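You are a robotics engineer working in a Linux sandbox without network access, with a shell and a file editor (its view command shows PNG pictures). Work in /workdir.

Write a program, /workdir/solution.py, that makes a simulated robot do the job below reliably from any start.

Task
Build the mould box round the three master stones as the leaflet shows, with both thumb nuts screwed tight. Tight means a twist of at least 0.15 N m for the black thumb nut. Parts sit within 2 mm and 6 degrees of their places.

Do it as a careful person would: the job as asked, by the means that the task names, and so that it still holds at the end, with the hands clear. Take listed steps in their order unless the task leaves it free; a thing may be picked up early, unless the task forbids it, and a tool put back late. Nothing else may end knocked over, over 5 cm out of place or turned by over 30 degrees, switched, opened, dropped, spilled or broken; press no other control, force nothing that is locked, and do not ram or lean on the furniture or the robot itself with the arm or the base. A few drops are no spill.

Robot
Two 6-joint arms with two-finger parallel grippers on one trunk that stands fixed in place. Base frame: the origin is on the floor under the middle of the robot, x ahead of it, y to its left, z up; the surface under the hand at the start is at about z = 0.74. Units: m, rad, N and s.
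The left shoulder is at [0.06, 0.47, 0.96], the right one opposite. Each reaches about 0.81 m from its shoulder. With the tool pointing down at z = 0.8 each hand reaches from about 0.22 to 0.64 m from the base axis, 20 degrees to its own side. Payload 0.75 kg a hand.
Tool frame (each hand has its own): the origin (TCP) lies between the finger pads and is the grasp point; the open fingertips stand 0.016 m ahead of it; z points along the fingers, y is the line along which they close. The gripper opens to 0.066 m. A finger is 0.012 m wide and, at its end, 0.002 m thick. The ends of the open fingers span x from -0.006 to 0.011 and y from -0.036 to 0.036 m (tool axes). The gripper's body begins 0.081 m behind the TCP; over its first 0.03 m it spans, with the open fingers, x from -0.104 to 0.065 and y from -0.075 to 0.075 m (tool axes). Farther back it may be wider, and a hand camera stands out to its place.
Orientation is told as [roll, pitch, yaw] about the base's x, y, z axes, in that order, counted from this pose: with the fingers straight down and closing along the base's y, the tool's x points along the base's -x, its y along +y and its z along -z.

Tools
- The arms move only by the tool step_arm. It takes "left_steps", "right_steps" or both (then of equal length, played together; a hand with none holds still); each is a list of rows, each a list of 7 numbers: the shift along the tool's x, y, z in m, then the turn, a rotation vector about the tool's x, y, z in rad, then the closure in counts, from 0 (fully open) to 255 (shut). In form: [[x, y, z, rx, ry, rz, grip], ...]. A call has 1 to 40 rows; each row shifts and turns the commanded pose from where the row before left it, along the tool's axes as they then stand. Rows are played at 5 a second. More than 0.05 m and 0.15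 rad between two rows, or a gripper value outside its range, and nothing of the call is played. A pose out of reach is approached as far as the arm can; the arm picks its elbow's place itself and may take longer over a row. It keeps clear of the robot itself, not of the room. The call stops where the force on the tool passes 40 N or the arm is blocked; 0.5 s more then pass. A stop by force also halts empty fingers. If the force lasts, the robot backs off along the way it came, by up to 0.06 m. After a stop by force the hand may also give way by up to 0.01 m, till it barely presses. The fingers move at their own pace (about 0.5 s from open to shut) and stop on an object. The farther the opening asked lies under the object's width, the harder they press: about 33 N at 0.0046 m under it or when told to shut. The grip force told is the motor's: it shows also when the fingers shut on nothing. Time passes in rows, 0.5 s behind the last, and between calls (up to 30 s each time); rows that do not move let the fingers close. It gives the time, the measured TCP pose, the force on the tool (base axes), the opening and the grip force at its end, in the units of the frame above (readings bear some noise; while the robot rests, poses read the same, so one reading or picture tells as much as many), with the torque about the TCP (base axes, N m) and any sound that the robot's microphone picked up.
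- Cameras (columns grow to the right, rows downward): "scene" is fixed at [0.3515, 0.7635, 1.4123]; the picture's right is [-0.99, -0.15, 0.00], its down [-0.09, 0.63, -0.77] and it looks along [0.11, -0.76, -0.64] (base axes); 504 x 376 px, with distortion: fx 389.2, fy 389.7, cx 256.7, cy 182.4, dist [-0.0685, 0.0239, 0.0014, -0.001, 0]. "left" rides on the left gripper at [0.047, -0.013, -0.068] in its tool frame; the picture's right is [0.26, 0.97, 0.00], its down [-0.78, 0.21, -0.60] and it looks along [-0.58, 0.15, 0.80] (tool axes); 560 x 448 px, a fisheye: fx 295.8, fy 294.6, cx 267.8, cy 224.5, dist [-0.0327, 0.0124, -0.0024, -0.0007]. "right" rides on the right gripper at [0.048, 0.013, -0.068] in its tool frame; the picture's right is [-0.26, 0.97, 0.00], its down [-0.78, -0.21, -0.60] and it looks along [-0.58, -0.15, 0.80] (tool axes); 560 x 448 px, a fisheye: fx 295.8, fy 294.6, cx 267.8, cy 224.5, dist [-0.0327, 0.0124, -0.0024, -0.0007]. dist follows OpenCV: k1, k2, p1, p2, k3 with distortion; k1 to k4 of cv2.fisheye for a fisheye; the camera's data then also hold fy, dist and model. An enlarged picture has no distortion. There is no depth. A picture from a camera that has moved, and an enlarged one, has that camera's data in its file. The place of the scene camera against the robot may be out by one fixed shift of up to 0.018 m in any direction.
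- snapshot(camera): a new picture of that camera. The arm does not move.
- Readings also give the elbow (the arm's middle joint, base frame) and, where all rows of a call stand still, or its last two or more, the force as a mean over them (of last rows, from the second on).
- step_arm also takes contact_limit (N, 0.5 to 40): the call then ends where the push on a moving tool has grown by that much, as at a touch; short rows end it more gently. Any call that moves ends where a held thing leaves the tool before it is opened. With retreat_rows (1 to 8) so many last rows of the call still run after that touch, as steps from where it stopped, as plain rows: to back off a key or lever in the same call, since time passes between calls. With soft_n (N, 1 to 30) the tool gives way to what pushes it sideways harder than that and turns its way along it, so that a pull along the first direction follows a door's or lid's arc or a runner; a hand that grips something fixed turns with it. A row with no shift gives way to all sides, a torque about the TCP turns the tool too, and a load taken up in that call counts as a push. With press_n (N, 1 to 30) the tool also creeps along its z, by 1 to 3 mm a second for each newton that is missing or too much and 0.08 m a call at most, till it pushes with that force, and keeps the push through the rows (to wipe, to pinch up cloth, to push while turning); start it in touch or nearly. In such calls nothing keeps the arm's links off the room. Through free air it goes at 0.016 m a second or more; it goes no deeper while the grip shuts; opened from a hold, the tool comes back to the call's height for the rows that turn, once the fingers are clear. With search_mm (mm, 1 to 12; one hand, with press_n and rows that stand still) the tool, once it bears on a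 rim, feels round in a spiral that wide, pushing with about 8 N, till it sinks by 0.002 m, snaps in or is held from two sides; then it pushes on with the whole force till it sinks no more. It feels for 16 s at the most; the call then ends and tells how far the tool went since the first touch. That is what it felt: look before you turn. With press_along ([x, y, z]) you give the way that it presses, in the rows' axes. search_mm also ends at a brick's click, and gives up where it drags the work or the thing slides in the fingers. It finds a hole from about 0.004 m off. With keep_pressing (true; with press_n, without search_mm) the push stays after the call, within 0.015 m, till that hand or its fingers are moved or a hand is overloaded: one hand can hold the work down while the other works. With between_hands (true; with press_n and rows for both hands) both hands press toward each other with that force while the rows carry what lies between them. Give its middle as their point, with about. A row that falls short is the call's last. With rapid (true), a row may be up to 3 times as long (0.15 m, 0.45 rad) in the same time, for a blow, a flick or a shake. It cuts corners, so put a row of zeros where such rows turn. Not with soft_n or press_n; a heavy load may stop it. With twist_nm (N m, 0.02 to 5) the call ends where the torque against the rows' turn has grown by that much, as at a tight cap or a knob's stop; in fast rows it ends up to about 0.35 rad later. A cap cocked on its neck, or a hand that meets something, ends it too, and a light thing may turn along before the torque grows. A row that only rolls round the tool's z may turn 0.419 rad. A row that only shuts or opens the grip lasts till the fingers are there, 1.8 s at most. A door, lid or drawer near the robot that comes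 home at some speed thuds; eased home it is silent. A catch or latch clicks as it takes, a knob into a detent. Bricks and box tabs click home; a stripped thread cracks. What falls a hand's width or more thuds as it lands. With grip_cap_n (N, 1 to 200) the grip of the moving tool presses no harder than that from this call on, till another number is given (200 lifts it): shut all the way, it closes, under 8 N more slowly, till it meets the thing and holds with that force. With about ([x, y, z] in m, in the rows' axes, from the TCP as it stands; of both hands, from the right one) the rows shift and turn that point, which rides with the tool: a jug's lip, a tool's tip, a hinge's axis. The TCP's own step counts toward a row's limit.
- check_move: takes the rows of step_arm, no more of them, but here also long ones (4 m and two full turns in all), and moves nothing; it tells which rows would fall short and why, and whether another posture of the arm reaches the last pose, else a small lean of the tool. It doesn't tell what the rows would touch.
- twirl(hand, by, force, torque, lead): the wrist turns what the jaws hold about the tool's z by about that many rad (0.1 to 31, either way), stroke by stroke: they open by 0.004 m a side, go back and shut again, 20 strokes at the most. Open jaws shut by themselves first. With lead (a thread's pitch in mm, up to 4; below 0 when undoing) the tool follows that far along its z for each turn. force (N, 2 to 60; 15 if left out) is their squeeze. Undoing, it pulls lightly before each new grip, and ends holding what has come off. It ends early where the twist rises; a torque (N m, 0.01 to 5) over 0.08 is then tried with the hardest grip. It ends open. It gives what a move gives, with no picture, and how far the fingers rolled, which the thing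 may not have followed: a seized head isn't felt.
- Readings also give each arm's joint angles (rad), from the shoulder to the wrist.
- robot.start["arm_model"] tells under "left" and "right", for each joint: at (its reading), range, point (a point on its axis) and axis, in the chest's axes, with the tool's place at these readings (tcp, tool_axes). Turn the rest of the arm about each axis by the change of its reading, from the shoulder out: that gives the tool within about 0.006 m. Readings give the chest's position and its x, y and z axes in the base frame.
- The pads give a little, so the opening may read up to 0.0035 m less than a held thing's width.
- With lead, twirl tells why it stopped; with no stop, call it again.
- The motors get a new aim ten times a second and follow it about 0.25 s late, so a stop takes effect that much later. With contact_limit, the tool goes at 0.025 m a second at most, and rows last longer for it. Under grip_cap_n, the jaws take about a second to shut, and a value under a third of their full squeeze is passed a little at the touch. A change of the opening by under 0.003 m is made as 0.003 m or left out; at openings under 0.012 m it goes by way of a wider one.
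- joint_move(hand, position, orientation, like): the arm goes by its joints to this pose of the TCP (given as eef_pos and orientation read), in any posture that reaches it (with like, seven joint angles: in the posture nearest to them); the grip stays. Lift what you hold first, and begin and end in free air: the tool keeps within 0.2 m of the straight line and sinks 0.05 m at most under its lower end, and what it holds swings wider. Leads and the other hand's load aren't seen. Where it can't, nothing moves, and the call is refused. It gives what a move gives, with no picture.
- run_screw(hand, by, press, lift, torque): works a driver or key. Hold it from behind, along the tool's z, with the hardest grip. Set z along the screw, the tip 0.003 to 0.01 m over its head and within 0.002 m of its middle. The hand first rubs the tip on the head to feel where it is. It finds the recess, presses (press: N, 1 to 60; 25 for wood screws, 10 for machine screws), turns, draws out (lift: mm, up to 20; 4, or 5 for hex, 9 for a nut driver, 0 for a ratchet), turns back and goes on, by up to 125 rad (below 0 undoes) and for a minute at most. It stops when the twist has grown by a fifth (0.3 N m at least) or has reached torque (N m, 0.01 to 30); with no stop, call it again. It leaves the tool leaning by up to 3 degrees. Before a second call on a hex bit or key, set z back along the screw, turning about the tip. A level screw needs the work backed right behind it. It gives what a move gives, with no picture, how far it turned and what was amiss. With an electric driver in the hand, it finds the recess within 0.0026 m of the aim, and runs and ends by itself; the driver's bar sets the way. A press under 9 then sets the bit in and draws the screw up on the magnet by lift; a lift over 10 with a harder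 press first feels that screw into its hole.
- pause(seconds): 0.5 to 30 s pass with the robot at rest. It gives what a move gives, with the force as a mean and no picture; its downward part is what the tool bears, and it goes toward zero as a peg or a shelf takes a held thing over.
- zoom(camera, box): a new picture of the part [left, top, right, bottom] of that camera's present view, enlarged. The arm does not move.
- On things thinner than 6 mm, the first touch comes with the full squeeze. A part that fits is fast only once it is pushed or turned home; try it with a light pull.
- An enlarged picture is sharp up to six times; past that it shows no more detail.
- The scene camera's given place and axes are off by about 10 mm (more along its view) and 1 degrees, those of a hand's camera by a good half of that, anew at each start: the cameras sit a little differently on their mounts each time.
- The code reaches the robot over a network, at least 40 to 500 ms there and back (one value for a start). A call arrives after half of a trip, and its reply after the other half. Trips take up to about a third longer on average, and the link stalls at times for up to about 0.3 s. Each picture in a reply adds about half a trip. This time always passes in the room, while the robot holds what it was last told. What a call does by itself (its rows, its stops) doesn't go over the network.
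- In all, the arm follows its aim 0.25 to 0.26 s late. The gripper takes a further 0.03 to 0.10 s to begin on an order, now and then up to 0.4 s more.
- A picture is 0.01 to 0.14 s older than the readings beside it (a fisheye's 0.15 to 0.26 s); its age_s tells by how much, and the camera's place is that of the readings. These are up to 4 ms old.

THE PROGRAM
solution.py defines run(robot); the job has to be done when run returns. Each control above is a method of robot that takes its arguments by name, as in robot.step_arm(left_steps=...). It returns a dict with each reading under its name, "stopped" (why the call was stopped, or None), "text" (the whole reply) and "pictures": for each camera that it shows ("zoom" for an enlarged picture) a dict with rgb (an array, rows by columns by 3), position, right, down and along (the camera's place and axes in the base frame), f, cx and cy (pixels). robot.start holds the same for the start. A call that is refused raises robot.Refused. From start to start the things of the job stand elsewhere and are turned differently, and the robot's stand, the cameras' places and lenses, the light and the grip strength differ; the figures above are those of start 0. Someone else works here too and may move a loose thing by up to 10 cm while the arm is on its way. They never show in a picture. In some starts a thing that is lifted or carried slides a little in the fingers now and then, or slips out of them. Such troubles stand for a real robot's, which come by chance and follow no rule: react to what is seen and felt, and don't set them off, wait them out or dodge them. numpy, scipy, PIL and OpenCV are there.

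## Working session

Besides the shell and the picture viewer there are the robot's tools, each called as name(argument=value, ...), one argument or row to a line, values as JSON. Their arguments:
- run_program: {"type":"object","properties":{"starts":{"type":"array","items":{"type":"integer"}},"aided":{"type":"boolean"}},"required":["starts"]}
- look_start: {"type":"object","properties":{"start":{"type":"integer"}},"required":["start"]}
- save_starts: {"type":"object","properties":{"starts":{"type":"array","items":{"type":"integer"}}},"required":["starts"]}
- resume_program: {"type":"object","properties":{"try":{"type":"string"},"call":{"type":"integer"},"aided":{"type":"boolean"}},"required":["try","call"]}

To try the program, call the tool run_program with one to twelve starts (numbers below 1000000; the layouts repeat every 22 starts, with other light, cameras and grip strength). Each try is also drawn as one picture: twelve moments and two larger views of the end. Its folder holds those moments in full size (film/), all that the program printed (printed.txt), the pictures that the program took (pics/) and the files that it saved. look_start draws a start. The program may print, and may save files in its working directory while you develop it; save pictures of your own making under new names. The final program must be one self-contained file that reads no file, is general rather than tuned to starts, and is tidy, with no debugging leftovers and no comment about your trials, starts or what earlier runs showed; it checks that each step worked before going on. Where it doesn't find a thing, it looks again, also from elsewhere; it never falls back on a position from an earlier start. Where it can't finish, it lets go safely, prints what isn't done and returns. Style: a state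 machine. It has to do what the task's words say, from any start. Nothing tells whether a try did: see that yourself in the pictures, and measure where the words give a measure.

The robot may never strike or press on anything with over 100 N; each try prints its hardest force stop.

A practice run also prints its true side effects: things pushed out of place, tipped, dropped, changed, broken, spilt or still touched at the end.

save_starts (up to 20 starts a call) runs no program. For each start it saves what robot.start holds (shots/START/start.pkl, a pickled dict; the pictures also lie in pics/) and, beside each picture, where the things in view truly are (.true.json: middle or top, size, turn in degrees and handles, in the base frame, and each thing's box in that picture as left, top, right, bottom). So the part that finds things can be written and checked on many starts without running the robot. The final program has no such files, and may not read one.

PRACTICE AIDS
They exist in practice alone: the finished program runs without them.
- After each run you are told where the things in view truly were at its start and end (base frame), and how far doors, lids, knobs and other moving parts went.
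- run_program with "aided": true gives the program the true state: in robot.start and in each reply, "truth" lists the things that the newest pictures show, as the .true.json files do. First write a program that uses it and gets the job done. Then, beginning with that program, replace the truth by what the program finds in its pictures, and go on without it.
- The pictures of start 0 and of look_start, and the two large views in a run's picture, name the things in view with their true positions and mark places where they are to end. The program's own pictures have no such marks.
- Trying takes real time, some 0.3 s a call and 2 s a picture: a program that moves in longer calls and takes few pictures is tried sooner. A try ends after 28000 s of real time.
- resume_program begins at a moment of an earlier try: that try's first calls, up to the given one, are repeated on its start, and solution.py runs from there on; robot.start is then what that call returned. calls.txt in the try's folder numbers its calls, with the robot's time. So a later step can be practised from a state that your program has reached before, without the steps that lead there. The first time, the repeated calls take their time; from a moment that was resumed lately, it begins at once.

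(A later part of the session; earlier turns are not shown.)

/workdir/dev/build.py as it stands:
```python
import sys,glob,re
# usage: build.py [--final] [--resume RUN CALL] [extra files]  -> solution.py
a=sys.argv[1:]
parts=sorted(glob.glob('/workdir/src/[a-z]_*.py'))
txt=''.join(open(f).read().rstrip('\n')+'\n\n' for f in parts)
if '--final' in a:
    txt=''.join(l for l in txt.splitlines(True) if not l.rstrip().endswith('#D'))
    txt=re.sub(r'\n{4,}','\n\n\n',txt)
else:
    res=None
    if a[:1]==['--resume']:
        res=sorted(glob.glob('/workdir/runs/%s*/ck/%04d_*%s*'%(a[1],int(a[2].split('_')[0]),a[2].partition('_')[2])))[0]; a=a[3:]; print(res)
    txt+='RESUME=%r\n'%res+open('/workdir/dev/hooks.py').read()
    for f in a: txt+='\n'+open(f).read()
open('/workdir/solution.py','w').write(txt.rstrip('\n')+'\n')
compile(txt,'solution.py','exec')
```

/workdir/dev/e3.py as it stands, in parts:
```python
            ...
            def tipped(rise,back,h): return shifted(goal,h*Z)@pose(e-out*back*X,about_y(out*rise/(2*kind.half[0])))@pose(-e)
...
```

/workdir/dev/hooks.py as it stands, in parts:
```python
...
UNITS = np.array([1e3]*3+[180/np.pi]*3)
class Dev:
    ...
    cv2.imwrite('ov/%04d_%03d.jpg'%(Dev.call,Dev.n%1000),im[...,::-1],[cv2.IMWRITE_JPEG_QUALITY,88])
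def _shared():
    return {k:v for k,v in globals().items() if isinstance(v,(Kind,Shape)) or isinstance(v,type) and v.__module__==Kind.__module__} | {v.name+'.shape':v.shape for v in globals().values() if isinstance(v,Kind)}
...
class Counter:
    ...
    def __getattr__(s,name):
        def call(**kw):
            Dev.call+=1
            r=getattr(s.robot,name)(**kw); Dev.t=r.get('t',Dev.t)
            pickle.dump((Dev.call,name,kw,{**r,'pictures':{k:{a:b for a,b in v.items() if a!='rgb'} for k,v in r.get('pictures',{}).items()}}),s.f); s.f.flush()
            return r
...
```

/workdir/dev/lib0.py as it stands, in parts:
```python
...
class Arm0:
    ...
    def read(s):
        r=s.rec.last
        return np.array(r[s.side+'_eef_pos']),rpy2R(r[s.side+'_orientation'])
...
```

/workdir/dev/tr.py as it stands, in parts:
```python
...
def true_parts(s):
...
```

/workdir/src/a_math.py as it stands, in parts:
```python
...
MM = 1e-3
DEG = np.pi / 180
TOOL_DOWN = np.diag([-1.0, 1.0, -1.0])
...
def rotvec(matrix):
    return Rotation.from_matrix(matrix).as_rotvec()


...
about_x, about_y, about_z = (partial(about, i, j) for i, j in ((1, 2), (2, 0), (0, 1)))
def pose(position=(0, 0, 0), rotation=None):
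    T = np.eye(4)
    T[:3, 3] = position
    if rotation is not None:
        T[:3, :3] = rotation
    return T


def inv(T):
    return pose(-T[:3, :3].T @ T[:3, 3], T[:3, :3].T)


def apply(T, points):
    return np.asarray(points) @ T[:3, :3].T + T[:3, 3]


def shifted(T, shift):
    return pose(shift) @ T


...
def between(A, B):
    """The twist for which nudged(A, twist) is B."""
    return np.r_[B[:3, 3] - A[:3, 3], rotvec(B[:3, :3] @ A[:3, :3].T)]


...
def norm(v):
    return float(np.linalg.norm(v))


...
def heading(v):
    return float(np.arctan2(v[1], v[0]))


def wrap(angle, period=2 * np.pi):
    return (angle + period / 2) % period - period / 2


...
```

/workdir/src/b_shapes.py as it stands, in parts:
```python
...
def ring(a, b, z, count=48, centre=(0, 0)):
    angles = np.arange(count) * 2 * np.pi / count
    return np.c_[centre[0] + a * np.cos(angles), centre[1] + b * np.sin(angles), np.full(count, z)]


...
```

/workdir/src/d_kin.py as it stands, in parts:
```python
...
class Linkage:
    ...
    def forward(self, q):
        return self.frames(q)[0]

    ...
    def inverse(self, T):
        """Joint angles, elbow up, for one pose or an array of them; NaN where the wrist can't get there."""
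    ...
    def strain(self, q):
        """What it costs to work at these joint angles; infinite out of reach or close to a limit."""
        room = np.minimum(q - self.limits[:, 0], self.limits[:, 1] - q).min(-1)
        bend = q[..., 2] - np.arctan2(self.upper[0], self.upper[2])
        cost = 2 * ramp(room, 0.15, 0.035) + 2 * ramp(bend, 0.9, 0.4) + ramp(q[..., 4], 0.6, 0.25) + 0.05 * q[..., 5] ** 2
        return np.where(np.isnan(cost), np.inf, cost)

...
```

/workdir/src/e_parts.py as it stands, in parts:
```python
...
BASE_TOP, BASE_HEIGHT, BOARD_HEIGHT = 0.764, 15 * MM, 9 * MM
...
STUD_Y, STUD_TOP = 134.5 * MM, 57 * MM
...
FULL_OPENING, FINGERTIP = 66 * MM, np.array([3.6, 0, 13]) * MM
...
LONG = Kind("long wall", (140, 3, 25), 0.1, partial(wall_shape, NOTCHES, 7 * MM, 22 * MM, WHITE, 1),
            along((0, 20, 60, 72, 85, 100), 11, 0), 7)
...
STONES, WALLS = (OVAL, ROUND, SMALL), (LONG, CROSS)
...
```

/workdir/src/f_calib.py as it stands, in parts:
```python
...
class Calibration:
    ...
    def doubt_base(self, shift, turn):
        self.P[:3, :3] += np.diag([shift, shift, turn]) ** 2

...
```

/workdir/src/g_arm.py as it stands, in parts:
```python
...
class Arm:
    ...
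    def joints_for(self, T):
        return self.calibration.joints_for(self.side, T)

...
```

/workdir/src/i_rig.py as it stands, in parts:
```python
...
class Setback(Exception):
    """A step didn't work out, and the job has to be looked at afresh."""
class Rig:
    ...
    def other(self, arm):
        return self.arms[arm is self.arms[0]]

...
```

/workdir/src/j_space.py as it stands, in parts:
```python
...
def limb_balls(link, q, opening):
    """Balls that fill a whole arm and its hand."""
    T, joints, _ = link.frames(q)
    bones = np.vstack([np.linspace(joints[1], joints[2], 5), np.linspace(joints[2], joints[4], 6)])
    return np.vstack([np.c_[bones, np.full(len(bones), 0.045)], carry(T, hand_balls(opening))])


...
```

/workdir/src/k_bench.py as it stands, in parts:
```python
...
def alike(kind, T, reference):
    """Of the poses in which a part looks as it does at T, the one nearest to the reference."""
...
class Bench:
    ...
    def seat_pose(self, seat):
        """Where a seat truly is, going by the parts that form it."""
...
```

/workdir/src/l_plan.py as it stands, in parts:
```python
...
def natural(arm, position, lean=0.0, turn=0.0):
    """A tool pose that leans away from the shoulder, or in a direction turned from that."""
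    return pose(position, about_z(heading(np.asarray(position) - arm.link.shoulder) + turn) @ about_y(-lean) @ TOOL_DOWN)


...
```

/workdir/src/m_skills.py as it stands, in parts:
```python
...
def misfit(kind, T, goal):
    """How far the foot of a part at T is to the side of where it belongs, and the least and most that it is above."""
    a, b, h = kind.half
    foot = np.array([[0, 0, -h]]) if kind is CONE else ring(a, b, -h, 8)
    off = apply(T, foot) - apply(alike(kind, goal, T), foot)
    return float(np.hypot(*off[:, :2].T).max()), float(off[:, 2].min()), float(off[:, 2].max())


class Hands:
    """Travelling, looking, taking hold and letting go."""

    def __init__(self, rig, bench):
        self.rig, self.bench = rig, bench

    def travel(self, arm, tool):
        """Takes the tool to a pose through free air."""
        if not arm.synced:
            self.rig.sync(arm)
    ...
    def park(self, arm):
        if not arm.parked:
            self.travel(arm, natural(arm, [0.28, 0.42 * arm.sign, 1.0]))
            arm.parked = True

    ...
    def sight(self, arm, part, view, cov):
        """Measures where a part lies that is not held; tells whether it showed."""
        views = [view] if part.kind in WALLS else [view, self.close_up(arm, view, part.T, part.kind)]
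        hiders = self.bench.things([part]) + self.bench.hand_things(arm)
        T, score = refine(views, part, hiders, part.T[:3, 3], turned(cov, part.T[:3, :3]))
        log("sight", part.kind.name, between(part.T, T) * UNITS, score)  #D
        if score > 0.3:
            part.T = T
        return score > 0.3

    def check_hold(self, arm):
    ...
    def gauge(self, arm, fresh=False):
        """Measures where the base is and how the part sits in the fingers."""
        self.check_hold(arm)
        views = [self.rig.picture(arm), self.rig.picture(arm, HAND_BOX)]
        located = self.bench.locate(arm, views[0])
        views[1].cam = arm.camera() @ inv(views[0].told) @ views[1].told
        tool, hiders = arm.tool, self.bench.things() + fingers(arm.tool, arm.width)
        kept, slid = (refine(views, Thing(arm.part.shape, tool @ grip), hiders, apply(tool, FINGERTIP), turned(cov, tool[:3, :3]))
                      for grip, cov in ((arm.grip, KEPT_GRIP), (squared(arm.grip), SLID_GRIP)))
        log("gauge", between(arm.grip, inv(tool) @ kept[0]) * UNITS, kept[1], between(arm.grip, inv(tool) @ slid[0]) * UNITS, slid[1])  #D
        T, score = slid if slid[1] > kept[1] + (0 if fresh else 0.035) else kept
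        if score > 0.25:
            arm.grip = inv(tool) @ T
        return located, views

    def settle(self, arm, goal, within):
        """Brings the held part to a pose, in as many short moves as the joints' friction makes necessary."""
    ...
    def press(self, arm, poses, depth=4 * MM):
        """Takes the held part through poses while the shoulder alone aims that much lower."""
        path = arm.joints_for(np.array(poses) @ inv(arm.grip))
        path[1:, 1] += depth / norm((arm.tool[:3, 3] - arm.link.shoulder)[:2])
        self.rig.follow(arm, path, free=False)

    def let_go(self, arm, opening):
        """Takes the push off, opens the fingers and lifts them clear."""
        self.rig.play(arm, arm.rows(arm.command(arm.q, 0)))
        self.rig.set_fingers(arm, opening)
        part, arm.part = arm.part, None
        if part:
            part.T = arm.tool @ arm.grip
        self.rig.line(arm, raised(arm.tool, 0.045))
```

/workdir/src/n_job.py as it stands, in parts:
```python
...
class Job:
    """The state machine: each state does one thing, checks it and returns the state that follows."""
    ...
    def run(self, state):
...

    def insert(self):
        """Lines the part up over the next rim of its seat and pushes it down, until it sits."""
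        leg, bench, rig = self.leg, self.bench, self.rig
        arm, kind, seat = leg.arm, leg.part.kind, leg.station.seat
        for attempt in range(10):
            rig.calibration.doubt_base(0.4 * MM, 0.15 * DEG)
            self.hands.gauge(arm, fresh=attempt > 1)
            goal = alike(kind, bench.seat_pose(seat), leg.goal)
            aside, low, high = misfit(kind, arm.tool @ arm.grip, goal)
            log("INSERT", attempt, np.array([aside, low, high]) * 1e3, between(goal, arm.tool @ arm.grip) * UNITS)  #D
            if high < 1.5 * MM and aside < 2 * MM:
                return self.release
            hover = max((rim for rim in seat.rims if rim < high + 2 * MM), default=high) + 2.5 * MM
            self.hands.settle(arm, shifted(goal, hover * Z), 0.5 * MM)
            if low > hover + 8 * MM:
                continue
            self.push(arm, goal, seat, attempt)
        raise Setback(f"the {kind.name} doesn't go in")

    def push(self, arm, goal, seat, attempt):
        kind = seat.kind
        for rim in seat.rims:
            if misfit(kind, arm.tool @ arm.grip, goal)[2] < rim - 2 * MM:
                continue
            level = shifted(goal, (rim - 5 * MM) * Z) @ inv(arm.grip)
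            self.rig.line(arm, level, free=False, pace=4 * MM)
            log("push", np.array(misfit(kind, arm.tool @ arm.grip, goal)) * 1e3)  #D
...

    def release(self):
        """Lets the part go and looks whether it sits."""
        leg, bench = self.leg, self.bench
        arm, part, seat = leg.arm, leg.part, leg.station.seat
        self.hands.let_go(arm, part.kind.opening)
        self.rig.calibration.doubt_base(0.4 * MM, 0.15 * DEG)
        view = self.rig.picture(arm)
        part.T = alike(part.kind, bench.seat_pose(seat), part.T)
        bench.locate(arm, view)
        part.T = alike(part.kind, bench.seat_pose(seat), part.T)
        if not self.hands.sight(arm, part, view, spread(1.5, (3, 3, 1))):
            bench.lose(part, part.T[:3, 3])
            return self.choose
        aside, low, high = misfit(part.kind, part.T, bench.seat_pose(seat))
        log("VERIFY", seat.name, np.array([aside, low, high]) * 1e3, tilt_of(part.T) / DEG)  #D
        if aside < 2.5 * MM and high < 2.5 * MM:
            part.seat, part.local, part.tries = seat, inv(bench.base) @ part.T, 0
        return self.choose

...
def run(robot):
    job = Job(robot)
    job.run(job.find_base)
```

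View /workdir/start0/pics/000_scene.png

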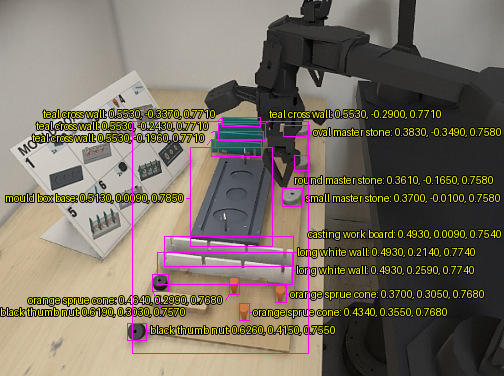

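```bash
cd /workdir; cat dev/tr.py; python - <<'E'
import json,glob
f=sorted(glob.glob('shots/0/pics/*left*.true.json'))[0]
d=json.load(open(f)); print(type(d)); 
for t in (d if isinstance(d,list) else d.get('things',d))[:6]: print(t)
E
ls runs/018_start9; cat runs/018_start9/printed.txt | tail -5; cat dev/rp.py; cat dev/fake.py
```

```text
sys.path.insert(0,'/workdir'); import tools_truth
NAMES={'oval master stone':OVAL,'round master stone':ROUND,'small master stone':SMALL,'orange sprue cone':CONE,'black thumb nut':NUT,'long white wall':LONG,'teal cross wall':CROSS}
def true_parts(s):
    seen={}
    for x in tools_truth.truth(s%22)+tools_truth.truth(s%22+22): seen[(x['name'],tuple(np.round(x['centre'],2)))]=x
    out=[]
    for x in seen.values():
        if x['name'] in NAMES:
            k=NAMES[x['name']]
            if any(o[0] is k and norm(o[1][:3,3]-x['centre'])<.01 for o in out): continue
            out.append((k,pose(x['centre'],about_z((x['yaw']+(90 if k.material==STONE else 0))*DEG)),x['tilt']))
        if 'base' in x['name']: B=pose([*x['centre'][:2],BASE_TOP])
    return B,out
<class 'dict'>
{'name': 'oval master stone', 'centre': [0.383, -0.349, 0.758], 'size': [0.053, 0.083, 0.018], 'yaw': -93.0, 'tilt': 0, 'foot_top_z': [0.749, 0.767]}
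{'name': 'orange sprue cone', 'centre': [0.37, 0.305, 0.768], 'size': [0.019, 0.019, 0.038], 'yaw': 78.0, 'tilt': 0, 'foot_top_z': [0.749, 0.787], 'box': [294, 71, 314, 90]}
{'name': 'round master stone', 'centre': [0.361, -0.165, 0.758], 'size': [0.054, 0.054, 0.018], 'yaw': -24.0, 'tilt': 0, 'foot_top_z': [0.749, 0.767], 'box': [-32, 5, 23, 73]}
{'name': 'orange sprue cone', 'centre': [0.434, 0.355, 0.768], 'size': [0.019, 0.019, 0.038], 'yaw': -52.0, 'tilt': 0, 'foot_top_z': [0.749, 0.787], 'box': [317, 130, 334, 151]}
{'name': 'small master stone', 'centre': [0.37, -0.01, 0.758], 'size': [0.042, 0.064, 0.018], 'yaw': -32.0, 'tilt': 0, 'foot_top_z': [0.749, 0.767], 'box': [34, 9, 96, 72]}
{'name': 'orange sprue cone', 'centre': [0.464, 0.299, 0.768], 'size': [0.019, 0.019, 0.038], 'yaw': -119.0, 'tilt': 0, 'foot_top_z': [0.749, 0.787], 'box': [266, 140, 282, 161]}
calls.txt
ck
film
film.png
log.txt
ov
pics
printed.txt
replies.pkl
solution.py
calls 201 t 406.2 real 635 seated 0 setbacks 0
import pickle,sys,glob,re
d=glob.glob('/workdir/runs/%s*'%sys.argv[1])[0]; want=eval('['+sys.argv[2]+']'); pat=sys.argv[3] if len(sys.argv)>3 else '.'
f=open(d+'/replies.pkl','rb')
while True:
    try: c,n,kw,r=pickle.load(f)
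    except EOFError: break
    if c in want: print('--',c,n,{k:(len(v) if isinstance(v,list) and len(v)>4 else v) for k,v in kw.items()}); print('\n'.join(l for l in r['text'].splitlines() if re.search(pat,l) and not l.startswith('chest')))
# offline dry run: perfect arms, pictures faked away; checks the planner and the flow
exec(open('/workdir/dev/load.py').read()); exec(open('/workdir/dev/tr.py').read())
def plan_only(s,verbose=True):
    st=pickle.load(open('/workdir/shots/%d/start.pkl'%s,'rb'))
    class R: start=st; Refused=RuntimeError
    job=Job(R); b=job.bench; B,parts=true_parts(s)
    job.rig.calibration.x[:3]=[B[0,3],B[1,3],0]; b.lay_out()
    for k,T,tilt in parts:
        if k in WALLS: continue
        p=next((p for p in b.of_kind(k) if p.T is None),None)
        if p is None: continue
        if k is CONE and tilt>45: T=T@pose(rotation=about_y(79*DEG))
        p.T=T
    out=[]
    for seats in b.steps:
        for it in range(8):
            if all(map(b.occupant,seats)): break
            t0=time.time(); leg=next_leg(b,seats,job.random)
            if not leg:
                out.append('!!NOWAY(%s)'%','.join(x.name for x in seats if not b.occupant(x)))
                for x in seats:
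                    if not b.occupant(x):
                        p=next(p for p in b.of_kind(x.kind) if p.seat is None); p.seat=x; p.local=x.local
                break
            p=leg.part; p.seat=leg.station.seat; p.T=leg.station.T
            if p.seat: p.local=p.seat.local
            h=leg.hold
            out.append('%s:%s%s%.0f'%(leg.arm.side[0],p.kind.name[:3],'>' if p.seat else '_',np.degrees(np.arctan2(h[0,2],-h[2,2])))+('/%.0f'%(apply(h,FINGERTIP)[0]*1e3) if p.kind in WALLS else ''))
    print(s,B[:2,3],' '.join(out))
log=lambda *a:None
for s in eval(sys.argv[1]):
    t0=time.time(); plan_only(s); print('   %.1fs'%(time.time()-t0))
```

```bash
cd /workdir; cat src/h_find.py
```

```text
# ---------------------------------------------------------------- finding things in pictures


def dark_areas(view):
    """Where the robot's own dark fingers and links may show."""
    brightness = cv2.GaussianBlur(view.rgb.mean(2), (0, 0), 1)
    dark = (brightness < np.percentile(brightness, 80) * 0.36).astype(np.uint8)
    return widened(cv2.morphologyEx(dark, cv2.MORPH_OPEN, np.ones((13, 13))), 15)


def search_base(view):
    """Rough place of the base, as the rectangle that is bluest against its surroundings, and how clear it is."""
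    corners = box_corners(np.r_[-BASE_HALF, 0], np.r_[BASE_HALF, 0])[[0, 4, 6, 2]]
    rim, along = polyline(corners, closed=True, pitch=20 * MM)
    outward = np.cross(unit(along), Z) * 12 * MM
    probes = np.vstack([rim - outward, rim + outward])
    pitch, low = 4 * MM, np.array([0.0, -0.7])
    cells = np.stack(np.meshgrid(np.arange(250), np.arange(350), indexing="ij"), -1).reshape(-1, 2)
    tones, shown = view.tones_at(np.c_[low + cells * pitch, np.full(len(cells), BASE_TOP - 5 * MM)])
    blue = np.where(shown, tones[:, 2] - tones[:, 1], np.nan).reshape(250, 350)
    places = np.stack(np.meshgrid(np.arange(0.3, 0.75, 0.008), np.arange(-0.35, 0.35, 0.008)), -1).reshape(-1, 2)
    best = 0.0, None
    for yaw in np.arange(-30, 31, 5) * DEG:
        index = ((places[:, None] + (probes @ about_z(yaw).T)[:, :2] - low) / pitch + 0.5).astype(int)
        inner, outer = np.split(blue[index[..., 0], index[..., 1]], 2, axis=1)
        merit = np.nan_to_num(np.clip((inner - outer - 0.1) / 0.3, -1, 1)).mean(1)
        if merit.max() > best[0]:
            best = merit.max(), np.r_[places[merit.argmax()], yaw]
    return best


WORK_LOW, WORK_HIGH = np.array([-0.228, -0.6]), np.array([0.18, 0.6])
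# For each material: how far its hues scatter, and the least and most brightness that it shows.
SCATTER = {WOOD: (0.035, -1.2, 0.5), TABLE: (0.035, -0.7, 0.6), SLATE: (0.025, -1.3, 0.2), WHITE: (0.03, -0.7, 0.6),
           TEAL: (0.15, -1.5, 0.2), STONE: (0.03, -0.7, 0.35), ORANGE: (0.11, -1.5, 0.5), BLACK: (0.04, -2.5, -0.25)}
WARMING = np.array([0.055, -0.085], np.float32)


def widened(mask, size):
    return cv2.dilate(mask.astype(np.uint8), np.ones((size, size), np.uint8)) > 0


class Colours:
    """A picture held against what the known things should look like."""

    def __init__(self, view, scene, board, limbs):
        self.view, self.eye = view, view.cam[:3, 3]
        u, v = np.meshgrid(np.arange(0.5, view.width, 2), np.arange(0.5, view.height, 2))
        pixels = np.c_[u.ravel(), v.ravel()]
        rays = view.rays(pixels)
        depth, material, upward = cast(self.eye, rays, scene)
        ground = apply(inv(board), view.on_level(pixels, TABLE_Z + 0.01))[:, :2]
        hidden = (material >= FINGER) | ~view.shows(pixels)
        hidden |= (material == TABLE) & ((ground < WORK_LOW) | (ground > WORK_HIGH)).any(1)
        for ball in limbs:
            offset = ball[:3] - self.eye
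            hidden |= offset @ offset - np.maximum(rays @ offset, 0) ** 2 < (ball[3] + 0.02) ** 2
        self.depth, material, upward, hidden = (a.reshape(u.shape).repeat(2, 0).repeat(2, 1)[:view.height, :view.width]
                                                for a in (depth, material, upward, hidden))
        self.hidden = widened(hidden, 7)
        plain = ~self.hidden & (material <= SLATE) & (upward > 0.9)
        balance = np.median(view.tones[plain] - LOOKS[material[plain]], 0) if plain.any() else 0
        self.tones = (view.tones - balance).astype(np.float32)
        misfits = {each: self.misfit(each) for each in SCATTER}
        unexplained = np.full(hidden.shape, 3.5, np.float32)
        for each, misfit in misfits.items():
            near = widened(material <= TABLE if each <= TABLE else material == each, 7)
            unexplained[near] = np.minimum(unexplained, misfit)[near]
        # From -1 where a pixel shows the known things to 1 where it shows that material in their stead.
        self.evidence = {each: np.clip((unexplained - misfit) / 1.5, -1, 1) * ~self.hidden for each, misfit in misfits.items()}

    def misfit(self, material):
        """How unlike the material each pixel is; shaded faces are tinted by the wood round them."""
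        scatter, darkest, brightest = SCATTER[material]
        look = LOOKS[material].astype(np.float32)
        hue, brightness = self.tones[..., 1:] - look[1:], self.tones[..., 0]
        shade = np.clip(look[0] - brightness, 0, 1) * (3 if material == BLACK else 1) + 0.2
        hue = hue - np.clip(hue @ WARMING / (WARMING @ WARMING), 0, shade)[..., None] * WARMING
        glare = brightness - np.clip(brightness, darkest, brightest)
        return np.minimum(np.sqrt((hue ** 2).sum(-1) / scatter ** 2 + (glare / 0.15) ** 2), 3.5)

    def in_plain_view(self, points):
        """Which points show from near by, with nothing in front of them or right beside them."""
        pixels, distance = self.view.project(points), np.linalg.norm(points - self.eye, axis=1)
        plain = self.view.shows(pixels, 30) & (distance < 0.33)
        u, v = pixels[plain].astype(int).T
        plain[plain] = ~widened(self.hidden, 45)[v, u] & (self.depth[v, u] > distance[plain] - 0.01)
        return plain

    def silhouette(self, shape, T):
        """The pixels that a thing would cover."""
        mask = np.zeros(self.depth.shape, np.uint8)
        for solid in shape.solids:
            pixels = np.clip(self.view.project(apply(T, solid.corners)), -2000, 2000)
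            pixels -= 0.5 * unit(pixels - pixels.mean(0))
            cv2.fillConvexPoly(mask, cv2.convexHull((pixels * 16).astype(np.int32)), 1, shift=4)
        return mask

    def backing(self, kind, T):
        """Evidence for a part at this pose: its sum, its mean, and the share of the part that is in view."""
        mask = self.silhouette(kind.shape, T) > 0
        shown = mask & ~self.hidden & (self.depth > norm(T[:3, 3] - self.eye) - 0.5 * kind.half.max())
        if not shown.any():
            return 0.0, 0.0, 0.0
        framed = self.view.shows(self.view.project(apply(T, kind.shape.corners))).mean()
        total = float(self.evidence[kind.material][shown].sum())
        return total, total / shown.sum(), framed * shown.sum() / mask.sum()


TIPS = np.array([np.eye(3)] + [rot(about_z(way * DEG) @ Y * tip * DEG) for way in range(0, 360, 45) for tip in range(5, 41, 4)])


def resting_poses(kind, R, place, slabs):
    """A part laid level on the slabs at a place, and tipped over their edge if that brings it lower."""
    points = kind.shape.filling @ R.T
    points = points[points[:, 2] < points[:, 2].min() + 6 * MM]

    def heights(tips):
        tipped = points @ np.swapaxes(tips, 1, 2)
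        floor = np.full(tipped.shape[:2], TABLE_Z)
        for slab in slabs:
            solid = slab.shape.solids[0]
            over = (np.abs(apply(inv(slab.T), tipped + [*place, 0]) - solid.middle) < solid.half)[..., :2].all(-1)
            floor[over] = slab.T[2, 3] + solid.middle[2] + solid.half[2]
        return (floor - tipped[..., 2]).max(1), np.ptp(floor)

    (level,), step = heights(TIPS[:1])
    poses = [pose([*place, level], R)]
    if step and not (kind is CONE and R[2, 2] > 0.9):
        height = heights(TIPS)[0]
        if height.min() < level - 0.3 * MM:
            poses.append(pose([*place, height.min()], TIPS[height.argmin()] @ R))
    return poses


def guess_poses(colours, evidence, kind, pixel, slabs):
    """Resting poses of a part near a pixel, each with the evidence that its silhouette gathers."""
    view, guesses = colours.view, []

    def slide(T, share):
        mask = colours.silhouette(kind.shape, T)
        x, y, w, h = cv2.boundingRect(mask)
        if not w:
            return 0.0, T
        r = int(share * max(w, h)) + 2
        window = cv2.getRectSubPix(evidence, (w + 2 * r, h + 2 * r), (x + (w - 1) / 2, y + (h - 1) / 2))
        _, total, _, shift = cv2.minMaxLoc(cv2.matchTemplate(window, mask[y:y + h, x:x + w].astype(np.float32), cv2.TM_CCORR))
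        return total, pose(view.on_level(view.project(T[:3, 3]) + shift - r, T[2, 3])[0], T[:3, :3])

    middle = view.on_level(pixel, BASE_TOP - 5 * MM)[0]
    rough = [(*slide(pose(middle, R), 0.5), R, odds) for R, odds in attitudes(kind)]
    for _, T, R, odds in sorted(rough, key=lambda guess: -guess[0] * guess[3])[:5]:
        for T in resting_poses(kind, R, T[:2, 3], slabs):
            total, T = slide(T, 0.2)
            guesses.append((total * odds, odds, kind, T, norm(T[:3, :3] - R) > 1e-6))
    return guesses


def find_parts(colours, kinds, scene, slabs):
    """The loose parts of these kinds that the picture shows, each as its kind, its pose and how sure that is."""
    view, found = colours.view, []
    evidence = {kind.material: colours.evidence[kind.material].copy() for kind in kinds}
    blobs = (np.max(list(evidence.values()), 0) > 0.6).astype(np.uint8)
    blobs = cv2.morphologyEx(blobs, cv2.MORPH_OPEN, np.ones((5, 5), np.uint8))
    pixel_area = (colours.depth / view.focal[0]) ** 2 * (colours.depth < 0.5)
    for _ in range(10):
        count, labels = cv2.connectedComponents(blobs)
        areas = np.bincount(labels.ravel(), pixel_area.ravel())[1:]
        if count < 2 or areas.max() < 120 * MM ** 2:
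            break
        blob = labels == areas.argmax() + 1
        core = np.array(cv2.minMaxLoc(cv2.distanceTransform(blob.astype(np.uint8), cv2.DIST_L2, 3))[3], float)
        guesses = [guess for kind in kinds
                   if evidence[kind.material][blob].mean() > 0.2 and areas.max() > 0.8 * kind.half[0] * kind.half[2]
                   for guess in guess_poses(colours, evidence[kind.material], kind, core, slabs)]
        guesses.sort(key=lambda guess: -guess[0])
        best = 0.0, None
        for total, odds, kind, T, tipped in guesses[:5]:
            if total > 0.8 * guesses[0][0]:
                cov = spread((2, 2, 1.5), (5, 5, 8) if tipped else (0.7, 0.7, 8))
                fit = fit_edges(view, [Thing(kind.shape, T)], [], scene, T[:3, 3], cov, spacing=2.5)
                T = nudged(T, fit.twist)
                total, mean, share = colours.backing(kind, T)
                merit = total * odds * (0.3 + fit.score) * (0.5 + share)
                if mean > 0.35 and share > 0.6 and fit.score > 0.25 and merit > best[0]:
                    best = merit, (kind, T, mean * share ** 3 * fit.score * np.sqrt(fit.count))
        if best[1]:
            found.append(best[1])
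            covered = widened(colours.silhouette(best[1][0].shape, best[1][1]), 9)
            blob = covered if (covered & blob).any() else blob
            for own in evidence.values():
                own[covered] = np.minimum(own[covered], 0)
        blobs[blob] = 0
    return found
```

```bash
cd /workdir; cat > dev/n1.py <<'E'
exec(open('/workdir/dev/load.py').read()); exec(open('/workdir/dev/tr.py').read())
log=lambda *a:None
for s in range(20):
    st=pickle.load(open('/workdir/shots/%d/start.pkl'%s,'rb'))
    class R: start=st; Refused=RuntimeError
    job=Job(R); B,parts=true_parts(s); out=[]
    if s==0: print(job.rig.arms[0].link.limits.T)
    for sg in(1,-1):
        p=apply(B,[0,sg*STUD_Y,.053]); o=[]
        for arm in job.rig.arms:
            best=None
            for lean in range(0,50,5):
                T=natural(arm,p,lean*DEG)@pose(-FINGERTIP); q=arm.joints_for(T)
                if np.isfinite(arm.link.strain(q)): best='%d(%.1f q5=%.2f)'%(lean,arm.link.strain(q),q[4]); break
            o.append(str(best))
        out.append(' '.join(o))
    print(s,B[:2,3],' | '.join(out))
E
python dev/n1.py; grep -l twirl dev/*.py; grep -h -i "twirl" runs/*/calls.txt | head -5
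```

```text
[[-3.054 -1.815  0.035 -3.054 -1.833 -3.054]
 [ 3.054  1.222  3.107  3.054  2.199  3.054]]
0 [0.513 0.009] 0(0.2 q5=1.33) None | None 0(0.6 q5=1.38)
1 [0.463 0.009] 0(0.0 q5=1.18) 45(1.4 q5=0.54) | 40(1.1 q5=0.65) 0(0.0 q5=1.22)
2 [ 0.463 -0.091] 5(0.6 q5=1.29) 20(1.2 q5=1.06) | None 0(0.0 q5=1.05)
3 [0.513 0.009] 0(0.2 q5=1.33) None | None 0(0.6 q5=1.38)
4 [0.463 0.009] 0(0.0 q5=1.18) 45(1.4 q5=0.54) | 40(1.2 q5=0.65) 0(0.0 q5=1.22)
5 [0.513 0.009] 0(0.2 q5=1.33) None | None 0(0.6 q5=1.38)
6 [ 0.563 -0.041] 15(0.8 q5=1.12) None | None 0(1.6 q5=1.46)
7 [0.463 0.009] 0(0.0 q5=1.18) 45(1.4 q5=0.54) | 40(1.2 q5=0.65) 0(0.0 q5=1.22)
8 [ 0.513 -0.091] 10(1.8 q5=1.30) 30(1.0 q5=0.84) | None 0(0.0 q5=1.17)
9 [ 0.513 -0.041] 5(0.7 q5=1.30) 40(1.7 q5=0.68) | None 0(0.0 q5=1.25)
10 [ 0.463 -0.091] 5(0.6 q5=1.29) 20(1.2 q5=1.06) | None 0(0.0 q5=1.05)
11 [0.463 0.009] 0(0.0 q5=1.18) 45(1.4 q5=0.54) | 40(1.2 q5=0.65) 0(0.0 q5=1.22)
12 [ 0.463 -0.091] 5(0.6 q5=1.29) 20(1.2 q5=1.06) | None 0(0.0 q5=1.05)
13 [ 0.463 -0.091] 5(0.6 q5=1.29) 20(1.2 q5=1.06) | None 0(0.0 q5=1.05)
14 [ 0.463 -0.091] 5(0.6 q5=1.29) 20(1.2 q5=1.06) | None 0(0.0 q5=1.05)
15 [0.463 0.009] 0(0.0 q5=1.18) 45(1.4 q5=0.54) | 40(1.2 q5=0.65) 0(0.0 q5=1.22)
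16 [ 0.563 -0.141] 30(1.7 q5=0.90) 30(0.9 q5=0.84) | None 0(0.0 q5=1.25)
17 [0.563 0.009] 5(1.4 q5=1.36) None | None 10(0.8 q5=1.22)
18 [ 0.563 -0.141] 30(1.7 q5=0.90) 30(0.9 q5=0.84) | None 0(0.0 q5=1.25)
19 [0.513 0.009] 0(0.2 q5=1.33) None | None 0(0.6 q5=1.38)
dev/p1.py
dev/p2.py
dev/x4.py
100 230.9 s twirl
```

```bash
cd /workdir; python - <<'E'
import re
p='src/m_skills.py'; s=open(p).read()
s=s.replace('''class Hands:
''','''def tipped(kind, goal, end, height, inward, rise, sway=0.0, swing=0.0):
    """A part near its place: one end of its foot is up, inward and aside; the other is `rise` higher and `swing` aside."""
    length, pivot = 2 * kind.half[0], np.array([end * kind.half[0], 0, -kind.half[2]])
    R = about_z(swing * MM / length) @ about_y(end * rise * MM / length)
    return goal @ pose(pivot + np.array([-end * inward, sway, height]) * MM, R) @ pose(-pivot)


class Hands:
''')
s=s.replace('''    def let_go(self, arm, opening):''','''    def height(self, arm, goal):
        """How far the held part's foot is above its place, at its highest."""
        return misfit(arm.part.kind, arm.tool @ arm.grip, goal)[2]

    def heel_in(self, arm, goal, sway):
        """Sets one end of the held part into its hollow, slides it to the hollow's end and lowers the other."""
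        kind, held_at = arm.part.kind, inv(arm.grip)
        lead = apply(held_at, FINGERTIP if kind in WALLS else arm.nominal_mount[:3, 3])[0]
        end = min((1, -1), key=lambda end: arm.link.strain(arm.joints_for(tipped(kind, goal, end, 5, 3, 7) @ held_at))
                  - 0.5 * end * np.sign(lead))
        at = partial(tipped, kind, goal, end)
        self.settle(arm, at(7.5, 3, 7), 0.8 * MM)
        wag = np.array([0, 0.5, 1, 0.5, 0, -0.5, -1, -0.5, 0]) * sway
        self.press(arm, [at(5, 3, 7), at(1, 3, 7), at(1, 3, 7)], 0)
        log("  dip", np.array(misfit(kind, arm.tool @ arm.grip, goal)) * 1e3)  #D
        if sway:
            self.press(arm, [at(1, 3, 7, aside) for aside in wag], 1 * MM)
            log("  wag", np.array(misfit(kind, arm.tool @ arm.grip, goal)) * 1e3)  #D
        self.press(arm, [at(1, 1, 7), at(0.5, -1, 7), at(0, -1, 4.5), *(at(0, -1, 3, 0, aside) for aside in wag[:9 if sway else 1]), goal], 2 * MM)
        log("  heel", np.array(misfit(kind, arm.tool @ arm.grip, goal)) * 1e3)  #D

    def feel_in(self, arm, goal, rim, radii):
        """Presses the held part on a rim, and circles there until it sinks; tells whether it did."""
        T = shifted(goal, (rim - MM) * Z)
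        for radius in radii:
            circle = [shifted(T, point) for point in ring(radius * MM, radius * MM, 0, 8)] if radius else []
            self.press(arm, [T, T, *circle, *circle[:1], T])
            log("  feel", radius, np.array(misfit(arm.part.kind, arm.tool @ arm.grip, goal)) * 1e3)  #D
            if self.height(arm, goal) < rim - 2.5 * MM:
                return True
        return False

    def push_home(self, arm, goal):
        """Takes the held part straight down to its place and presses it there."""
        height = self.height(arm, goal)
        self.press(arm, [shifted(goal, h * Z) for h in np.r_[np.arange(height, 0, -4 * MM), 0, 0]], 3 * MM)
        log("  home", np.array(misfit(arm.part.kind, arm.tool @ arm.grip, goal)) * 1e3)  #D

    def let_go(self, arm, opening):''')
s=s.replace('''        if score > 0.25:
            arm.grip = inv(tool) @ T
''','''        if score > 0.25:
            arm.grip = inv(tool) @ T
        truth(self.bench, arm.part.kind, tool @ arm.grip)  #D
''')
s=s.replace('''        if score > 0.3:
            part.T = T
''','''        if score > 0.3:
            part.T = T
        truth(self.bench, part.kind, part.T)  #D
''')
open(p,'w').write(s)

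p='src/n_job.py'; s=open(p).read()
a=s.index('    def insert(self):'); b=s.index('    def release(self):')
s=s[:a]+'''    def insert(self):
        """Works the part into its seat, measuring afresh before each go."""
        leg, bench, hands = self.leg, self.bench, self.hands
        arm, kind, seat = leg.arm, leg.part.kind, leg.station.seat
        for attempt in range(10):
            self.rig.calibration.doubt_base(1 * MM, 0.3 * DEG)
            hands.gauge(arm, fresh=attempt > 1)
            goal = alike(kind, bench.seat_pose(seat), leg.goal)
            aside, low, high = misfit(kind, arm.tool @ arm.grip, goal)
            log("INSERT", attempt, np.array([aside, low, high]) * 1e3, between(goal, arm.tool @ arm.grip) * UNITS)  #D
            if high < 2.5 * MM and aside < 3 * MM:
                return self.release
            rim = max((rim for rim in seat.rims if rim < high + 2.5 * MM), default=0)
            if not rim:
                hands.push_home(arm, goal)
            elif kind in STONES or kind is LONG:
                hands.heel_in(arm, goal, 1.5 * (kind is LONG or attempt > 0))
                if hands.height(arm, goal) < rim - 2.5 * MM or hands.feel_in(arm, goal, rim, (2,)):
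                    hands.push_home(arm, goal)
            else:
                hands.settle(arm, shifted(goal, (rim + 2.5 * MM) * Z), 0.5 * MM)
                if low < rim + 8 * MM and hands.feel_in(arm, goal, rim, (0, 1.2, 2.2)) and rim == seat.rims[-1]:
                    hands.push_home(arm, goal)
        raise Setback(f"the {kind.name} doesn't go in")

'''+s[b:]
open(p,'w').write(s)

p='dev/hooks.py'; s=open(p).read()
s=s.replace('''def _shared():''','''TRUE_NAMES={'oval stone':'oval master stone','round stone':'round master stone','small stone':'small master stone','cone':'orange sprue cone','thumb nut':'black thumb nut','long wall':'long white wall','cross wall':'teal cross wall'}
def truth(bench,kind,T):
    if not Dev.truth or T is None: return
    base=[x for x in Dev.truth if 'base' in x['name']]; own=[x for x in Dev.truth if x['name']==TRUE_NAMES[kind.name]]
    if not base or not own: return
    B=pose([*base[0]['centre'][:2],BASE_TOP],about_z(wrap(base[0]['yaw']*DEG,np.pi/2))); L=inv(bench.base)@T
    x=min(own,key=lambda x:norm(apply(inv(B),x['centre'])-L[:3,3])); c=apply(inv(B),x['centre'])
    log('   TRUE',c*1e3,'est-true',(L[:3,3]-c)*1e3,'foot/top',(np.array(x['foot_top_z'])-BASE_TOP)*1e3,'tilt',x['tilt'],'base',B[:2,3]*1e3,base[0]['yaw'],'est',bench.base[:2,3]*1e3,heading(bench.base[:3,0])/DEG)
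def _shared():''')
s=s.replace("Dev.t=r.get('t',Dev.t)","Dev.t=r.get('t',Dev.t); Dev.truth=r.get('truth') or Dev.truth")
open(p,'w').write(s)
E
cat > dev/e4.py <<'E'
def experiment(job,state):
    rig,bench,hands=job.rig,job.bench,job.hands; rng=np.random.default_rng(1)
    n=int(os.getcwd().split('start')[-1])
    if n==2:
        out=[]
        for arm in rig.arms:
            hands.park(arm); aim=arm.aim
            while len(out)<350*(1+(arm.side=='right')):
                p=[rng.uniform(.22,.42),rng.uniform(-.15,.45)*arm.sign,rng.choice([.765,.765,.8,.9,1.0])]
                T=pose(p,about_z(rng.uniform(-np.pi,np.pi))@about_y(-rng.uniform(-35,55)*DEG)@TOOL_DOWN); q=arm.link.inverse(T)
                if not np.isfinite(arm.link.strain(q)): continue
                b=limb_balls(arm.link,q,.06)
                if (np.hypot(b[:,0],b[:,1])-b[:,3]).min()>.24 and rng.random()<.9: continue
                rows=[]; last=aim
                for k in np.linspace(0,1,5)[1:]:
                    P=arm.link.forward(arm.q+(q-arm.q)*k); st=inv(last)@P; last=P; rows.append([*st[:3,3].tolist(),*rotvec(st[:3,:3]).tolist(),0])
                try: r=rig.robot.check_move(**{arm.side+'_steps':rows})['text']
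                except Exception as e: r='REFUSED '+str(e)
                out.append((arm.side,q,T,r))
        pickle.dump(out,open('probe.pkl','wb')); return
    bench.steps=bench.steps[2:]
    job.run(job.find_base)
E
python dev/build.py dev/e4.py
```

```text
(no output)
```

run_program(
  starts=[2,9,4,0,1],
  aided=true,
)

```text
start 2: the program ran to its end; ended at 82 s after 704 calls; force stops 0; side effects: none; picture: runs/019_start2/film.png
truly, at the start (base frame, m): oval master stone middle [0.358, -0.381, 0.758], turned -86.0 degrees; orange sprue cone middle [0.367, 0.271, 0.768], turned -34.0 degrees; round master stone middle [0.294, -0.477, 0.758], turned 14.0 degrees; orange sprue cone middle [0.583, -0.04, 0.768], turned 135.0 degrees; small master stone middle [0.285, -0.179, 0.756], turned -152.0 degrees; orange sprue cone middle [0.309, 0.191, 0.768], turned 84.0 degrees; long white wall middle [0.443, 0.114, 0.774], turned 0.0 degrees; long white wall middle [0.443, 0.159, 0.774], turned 0.0 degrees; teal cross wall middle [0.503, -0.296, 0.771], turned 0.0 degrees; teal cross wall middle [0.503, -0.343, 0.771], turned 0.0 degrees; teal cross wall middle [0.503, -0.39, 0.771], turned 0.0 degrees; teal cross wall middle [0.503, -0.437, 0.771], turned 0.0 degrees; black thumb nut middle [0.41, 0.287, 0.757], turned 100.0 degrees; black thumb nut middle [0.284, 0.073, 0.754], turned -16.0 degrees; casting work board middle [0.443, -0.091, 0.754], turned -90.0 degrees; mould box base middle [0.463, -0.091, 0.785], turned -90.0 degrees
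truly, at the end (base frame, m): oval master stone middle [0.358, -0.381, 0.758], turned -86.0 degrees; orange sprue cone middle [0.367, 0.271, 0.768], turned -34.0 degrees; round master stone middle [0.294, -0.477, 0.758], turned 14.0 degrees; orange sprue cone middle [0.583, -0.04, 0.768], turned 135.0 degrees; small master stone middle [0.285, -0.179, 0.756], turned -152.0 degrees; orange sprue cone middle [0.309, 0.191, 0.768], turned 84.0 degrees; long white wall middle [0.443, 0.114, 0.774], turned 0.0 degrees; long white wall middle [0.443, 0.159, 0.774], turned 0.0 degrees; teal cross wall middle [0.503, -0.296, 0.771], turned 0.0 degrees; teal cross wall middle [0.503, -0.343, 0.771], turned 0.0 degrees; teal cross wall middle [0.503, -0.39, 0.771], turned 0.0 degrees; teal cross wall middle [0.503, -0.437, 0.771], turned 0.0 degrees; black thumb nut middle [0.41, 0.287, 0.757], turned 100.0 degrees; black thumb nut middle [0.284, 0.073, 0.754], turned -16.0 degrees; mould box base middle [0.463, -0.091, 0.785], turned -90.0 degrees
calls 704 t 46.3 real 84 seated 0 setbacks 0

start 9: the program ran to its end; ended at 324 s after 149 calls; force stops 0; side effects: mould long1 is still touched; picture: runs/019_start9/film.png
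truly, at the start (base frame, m): oval master stone middle [0.369, -0.323, 0.758], turned 132.0 degrees; orange sprue cone middle [0.427, 0.379, 0.748], turned -9.0 degrees; round master stone middle [0.361, -0.418, 0.758], turned 177.0 degrees; orange sprue cone middle [0.371, 0.014, 0.768], turned 166.0 degrees; small master stone middle [0.345, -0.185, 0.758], turned 95.0 degrees; orange sprue cone middle [0.542, 0.26, 0.768], turned 66.0 degrees; long white wall middle [0.493, 0.164, 0.774], turned 0.0 degrees; long white wall middle [0.493, 0.209, 0.774], turned 0.0 degrees; teal cross wall middle [0.553, -0.246, 0.771], turned 0.0 degrees; teal cross wall middle [0.553, -0.293, 0.771], turned 0.0 degrees; teal cross wall middle [0.553, -0.34, 0.771], turned 0.0 degrees; teal cross wall middle [0.553, -0.387, 0.771], turned 0.0 degrees; black thumb nut middle [0.391, 0.292, 0.757], turned 162.0 degrees; black thumb nut middle [0.638, 0.072, 0.757], turned 70.0 degrees; casting work board middle [0.493, -0.041, 0.754], turned -90.0 degrees; mould box base middle [0.513, -0.041, 0.785], turned -90.0 degrees
truly, at the end (base frame, m): oval master stone middle [0.369, -0.323, 0.758], turned 131.0 degrees; orange sprue cone middle [0.427, 0.379, 0.748], turned -9.0 degrees; round master stone middle [0.361, -0.418, 0.758], turned 177.0 degrees; orange sprue cone middle [0.371, 0.014, 0.768], turned 166.0 degrees; small master stone middle [0.345, -0.185, 0.758], turned 95.0 degrees; orange sprue cone middle [0.542, 0.26, 0.768], turned 66.0 degrees; long white wall middle [0.493, 0.164, 0.774], turned 0.0 degrees; long white wall middle [0.56, -0.053, 0.789], turned -94.0 degrees; teal cross wall middle [0.553, -0.246, 0.771], turned 0.0 degrees; teal cross wall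 middle [0.553, -0.293, 0.771], turned 0.0 degrees; teal cross wall middle [0.553, -0.34, 0.771], turned 0.0 degrees; teal cross wall middle [0.553, -0.387, 0.771], turned 0.0 degrees; black thumb nut middle [0.391, 0.292, 0.757], turned 162.0 degrees; mould box base middle [0.504, -0.047, 0.785], turned -93.0 degrees; casting work board middle [0.493, -0.041, 0.754], turned -90.0 degrees; mould box leaflet middle [0.805, -0.107, 0.873], turned -89.0 degrees
calls 149 t 323.6 real 469 seated 0 setbacks 1

start 4: the program ran to its end; ended at 1045 s after 399 calls; force stops 0; side effects: mould long1 is still touched; picture: runs/019_start4/film.png
truly, at the start (base frame, m): oval master stone middle [0.49, -0.388, 0.758], turned -89.0 degrees; orange sprue cone middle [0.581, 0.096, 0.768], turned 63.0 degrees; round master stone middle [0.337, -0.215, 0.758], turned 164.0 degrees; orange sprue cone middle [0.486, 0.303, 0.768], turned -4.0 degrees; small master stone middle [0.29, 0.109, 0.758], turned -86.0 degrees; orange sprue cone middle [0.331, 0.366, 0.768], turned 65.0 degrees; long white wall middle [0.443, 0.214, 0.774], turned 0.0 degrees; long white wall middle [0.443, 0.259, 0.774], turned 0.0 degrees; teal cross wall middle [0.503, -0.196, 0.771], turned 0.0 degrees; teal cross wall middle [0.503, -0.243, 0.771], turned 0.0 degrees; teal cross wall middle [0.503, -0.29, 0.771], turned 0.0 degrees; teal cross wall middle [0.503, -0.337, 0.771], turned 0.0 degrees; black thumb nut middle [0.579, 0.382, 0.757], turned 52.0 degrees; black thumb nut middle [0.431, 0.404, 0.757], turned -155.0 degrees; mould box base middle [0.463, 0.009, 0.785], turned -90.0 degrees; casting work board middle [0.443, 0.009, 0.754], turned -90.0 degrees
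truly, at the end (base frame, m): oval master stone middle [0.49, -0.388, 0.758], turned -89.0 degrees; orange sprue cone middle [0.581, 0.096, 0.768], turned 63.0 degrees; round master stone middle [0.337, -0.215, 0.758], turned 164.0 degrees; small master stone middle [0.29, 0.109, 0.757], turned -86.0 degrees; orange sprue cone middle [0.331, 0.366, 0.768], turned 65.0 degrees; long white wall middle [0.5, 0.005, 0.767], turned -90.0 degrees; long white wall middle [0.411, 0.003, 0.789], turned -90.0 degrees; teal cross wall middle [0.503, -0.196, 0.771], turned 0.0 degrees; teal cross wall middle [0.503, -0.243, 0.771], turned 0.0 degrees; teal cross wall middle [0.503, -0.29, 0.771], turned 0.0 degrees; teal cross wall middle [0.503, -0.337, 0.771], turned 0.0 degrees; black thumb nut middle [0.579, 0.382, 0.757], turned 52.0 degrees; black thumb nut middle [0.431, 0.404, 0.757], turned -155.0 degrees; casting work board middle [0.443, 0.009, 0.754], turned -90.0 degrees; mould box base middle [0.466, 0.006, 0.785], turned -90.0 degrees; mould box leaflet middle [0.743, 0.078, 0.873], turned -85.0 degrees
calls 399 t 1044.6 real 795 seated 0 setbacks 2

start 0: the program ran to its end; ended at 396 s after 253 calls; force stops 0; side effects: mould cross1 is still touched; picture: runs/019_start0/film.png
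truly, at the start (base frame, m): oval master stone middle [0.383, -0.349, 0.758], turned -93.0 degrees; orange sprue cone middle [0.37, 0.305, 0.768], turned 78.0 degrees; round master stone middle [0.361, -0.165, 0.758], turned -24.0 degrees; orange sprue cone middle [0.434, 0.355, 0.768], turned -52.0 degrees; small master stone middle [0.37, -0.01, 0.758], turned -32.0 degrees; orange sprue cone middle [0.464, 0.299, 0.768], turned -119.0 degrees; long white wall middle [0.493, 0.214, 0.774], turned 0.0 degrees; long white wall middle [0.493, 0.259, 0.774], turned 0.0 degrees; teal cross wall middle [0.553, -0.196, 0.771], turned 0.0 degrees; teal cross wall middle [0.553, -0.243, 0.771], turned 0.0 degrees; teal cross wall middle [0.553, -0.29, 0.771], turned 0.0 degrees; teal cross wall middle [0.553, -0.337, 0.771], turned 0.0 degrees; black thumb nut middle [0.619, 0.303, 0.757], turned 88.0 degrees; black thumb nut middle [0.626, 0.415, 0.755], turned -162.0 degrees; mould box base middle [0.513, 0.009, 0.785], turned -90.0 degrees; casting work board middle [0.493, 0.009, 0.754], turned -90.0 degrees
truly, at the end (base frame, m): oval master stone middle [0.383, -0.349, 0.758], turned -93.0 degrees; orange sprue cone middle [0.37, 0.305, 0.768], turned 78.0 degrees; round master stone middle [0.361, -0.165, 0.758], turned -24.0 degrees; orange sprue cone middle [0.434, 0.355, 0.768], turned -52.0 degrees; small master stone middle [0.37, -0.01, 0.758], turned -32.0 degrees; orange sprue cone middle [0.464, 0.299, 0.768], turned -119.0 degrees; long white wall middle [0.562, 0.013, 0.784], turned -88.0 degrees; long white wall middle [0.45, 0.009, 0.784], turned -88.0 degrees; teal cross wall middle [0.553, -0.196, 0.771], turned 0.0 degrees; teal cross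 wall middle [0.503, 0.134, 0.789], turned 2.0 degrees; teal cross wall middle [0.505, 0.052, 0.786], turned 2.0 degrees; teal cross wall middle [0.553, -0.337, 0.771], turned 0.0 degrees; black thumb nut middle [0.619, 0.303, 0.757], turned 88.0 degrees; black thumb nut middle [0.626, 0.415, 0.755], turned -162.0 degrees; casting work board middle [0.493, 0.009, 0.754], turned -90.0 degrees; mould box base middle [0.506, 0.011, 0.785], turned -88.0 degrees
calls 253 t 396.3 real 546 seated 3 setbacks 1

start 1: the program ran to its end; ended at 138 s after 60 calls; force stops 0; side effects: none; picture: runs/019_start1/film.png
truly, at the start (base frame, m): oval master stone middle [0.327, -0.397, 0.757], turned 158.0 degrees; orange sprue cone middle [0.494, 0.307, 0.768], turned -130.0 degrees; round master stone middle [0.532, -0.4, 0.756], turned 63.0 degrees; orange sprue cone middle [0.543, 0.301, 0.768], turned 125.0 degrees; small master stone middle [0.354, -0.229, 0.758], turned 8.0 degrees; orange sprue cone middle [0.408, 0.285, 0.768], turned -178.0 degrees; long white wall middle [0.443, 0.214, 0.774], turned 0.0 degrees; long white wall middle [0.443, 0.259, 0.774], turned 0.0 degrees; teal cross wall middle [0.503, -0.196, 0.771], turned 0.0 degrees; teal cross wall middle [0.503, -0.243, 0.771], turned 0.0 degrees; teal cross wall middle [0.503, -0.29, 0.771], turned 0.0 degrees; teal cross wall middle [0.503, -0.337, 0.771], turned 0.0 degrees; black thumb nut middle [0.363, 0.364, 0.757], turned -143.0 degrees; black thumb nut middle [0.482, 0.379, 0.757], turned 104.0 degrees; mould box base middle [0.463, 0.009, 0.785], turned -90.0 degrees; casting work board middle [0.443, 0.009, 0.754], turned -90.0 degrees
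truly, at the end (base frame, m): oval master stone middle [0.327, -0.397, 0.757], turned 158.0 degrees; orange sprue cone middle [0.494, 0.307, 0.768], turned -130.0 degrees; round master stone middle [0.532, -0.4, 0.756], turned 63.0 degrees; orange sprue cone middle [0.543, 0.301, 0.768], turned 125.0 degrees; small master stone middle [0.354, -0.229, 0.758], turned 8.0 degrees; orange sprue cone middle [0.408, 0.285, 0.768], turned -178.0 degrees; long white wall middle [0.519, 0.008, 0.784], turned -90.0 degrees; long white wall middle [0.441, 0.259, 0.774], turned 0.0 degrees; teal cross wall middle [0.503, -0.196, 0.771], turned 0.0 degrees; teal cross wall middle [0.503, -0.243, 0.771], turned 0.0 degrees; teal cross wall middle [0.503, -0.29, 0.771], turned 0.0 degrees; teal cross wall middle [0.503, -0.337, 0.771], turned 0.0 degrees; black thumb nut middle [0.363, 0.364, 0.757], turned -143.0 degrees; black thumb nut middle [0.482, 0.379, 0.757], turned 104.0 degrees; casting work board middle [0.443, 0.009, 0.754], turned -90.0 degrees; mould box base middle [0.463, 0.009, 0.785], turned -90.0 degrees
calls 60 t 138.0 real 125 seated 1 setbacks 1
```

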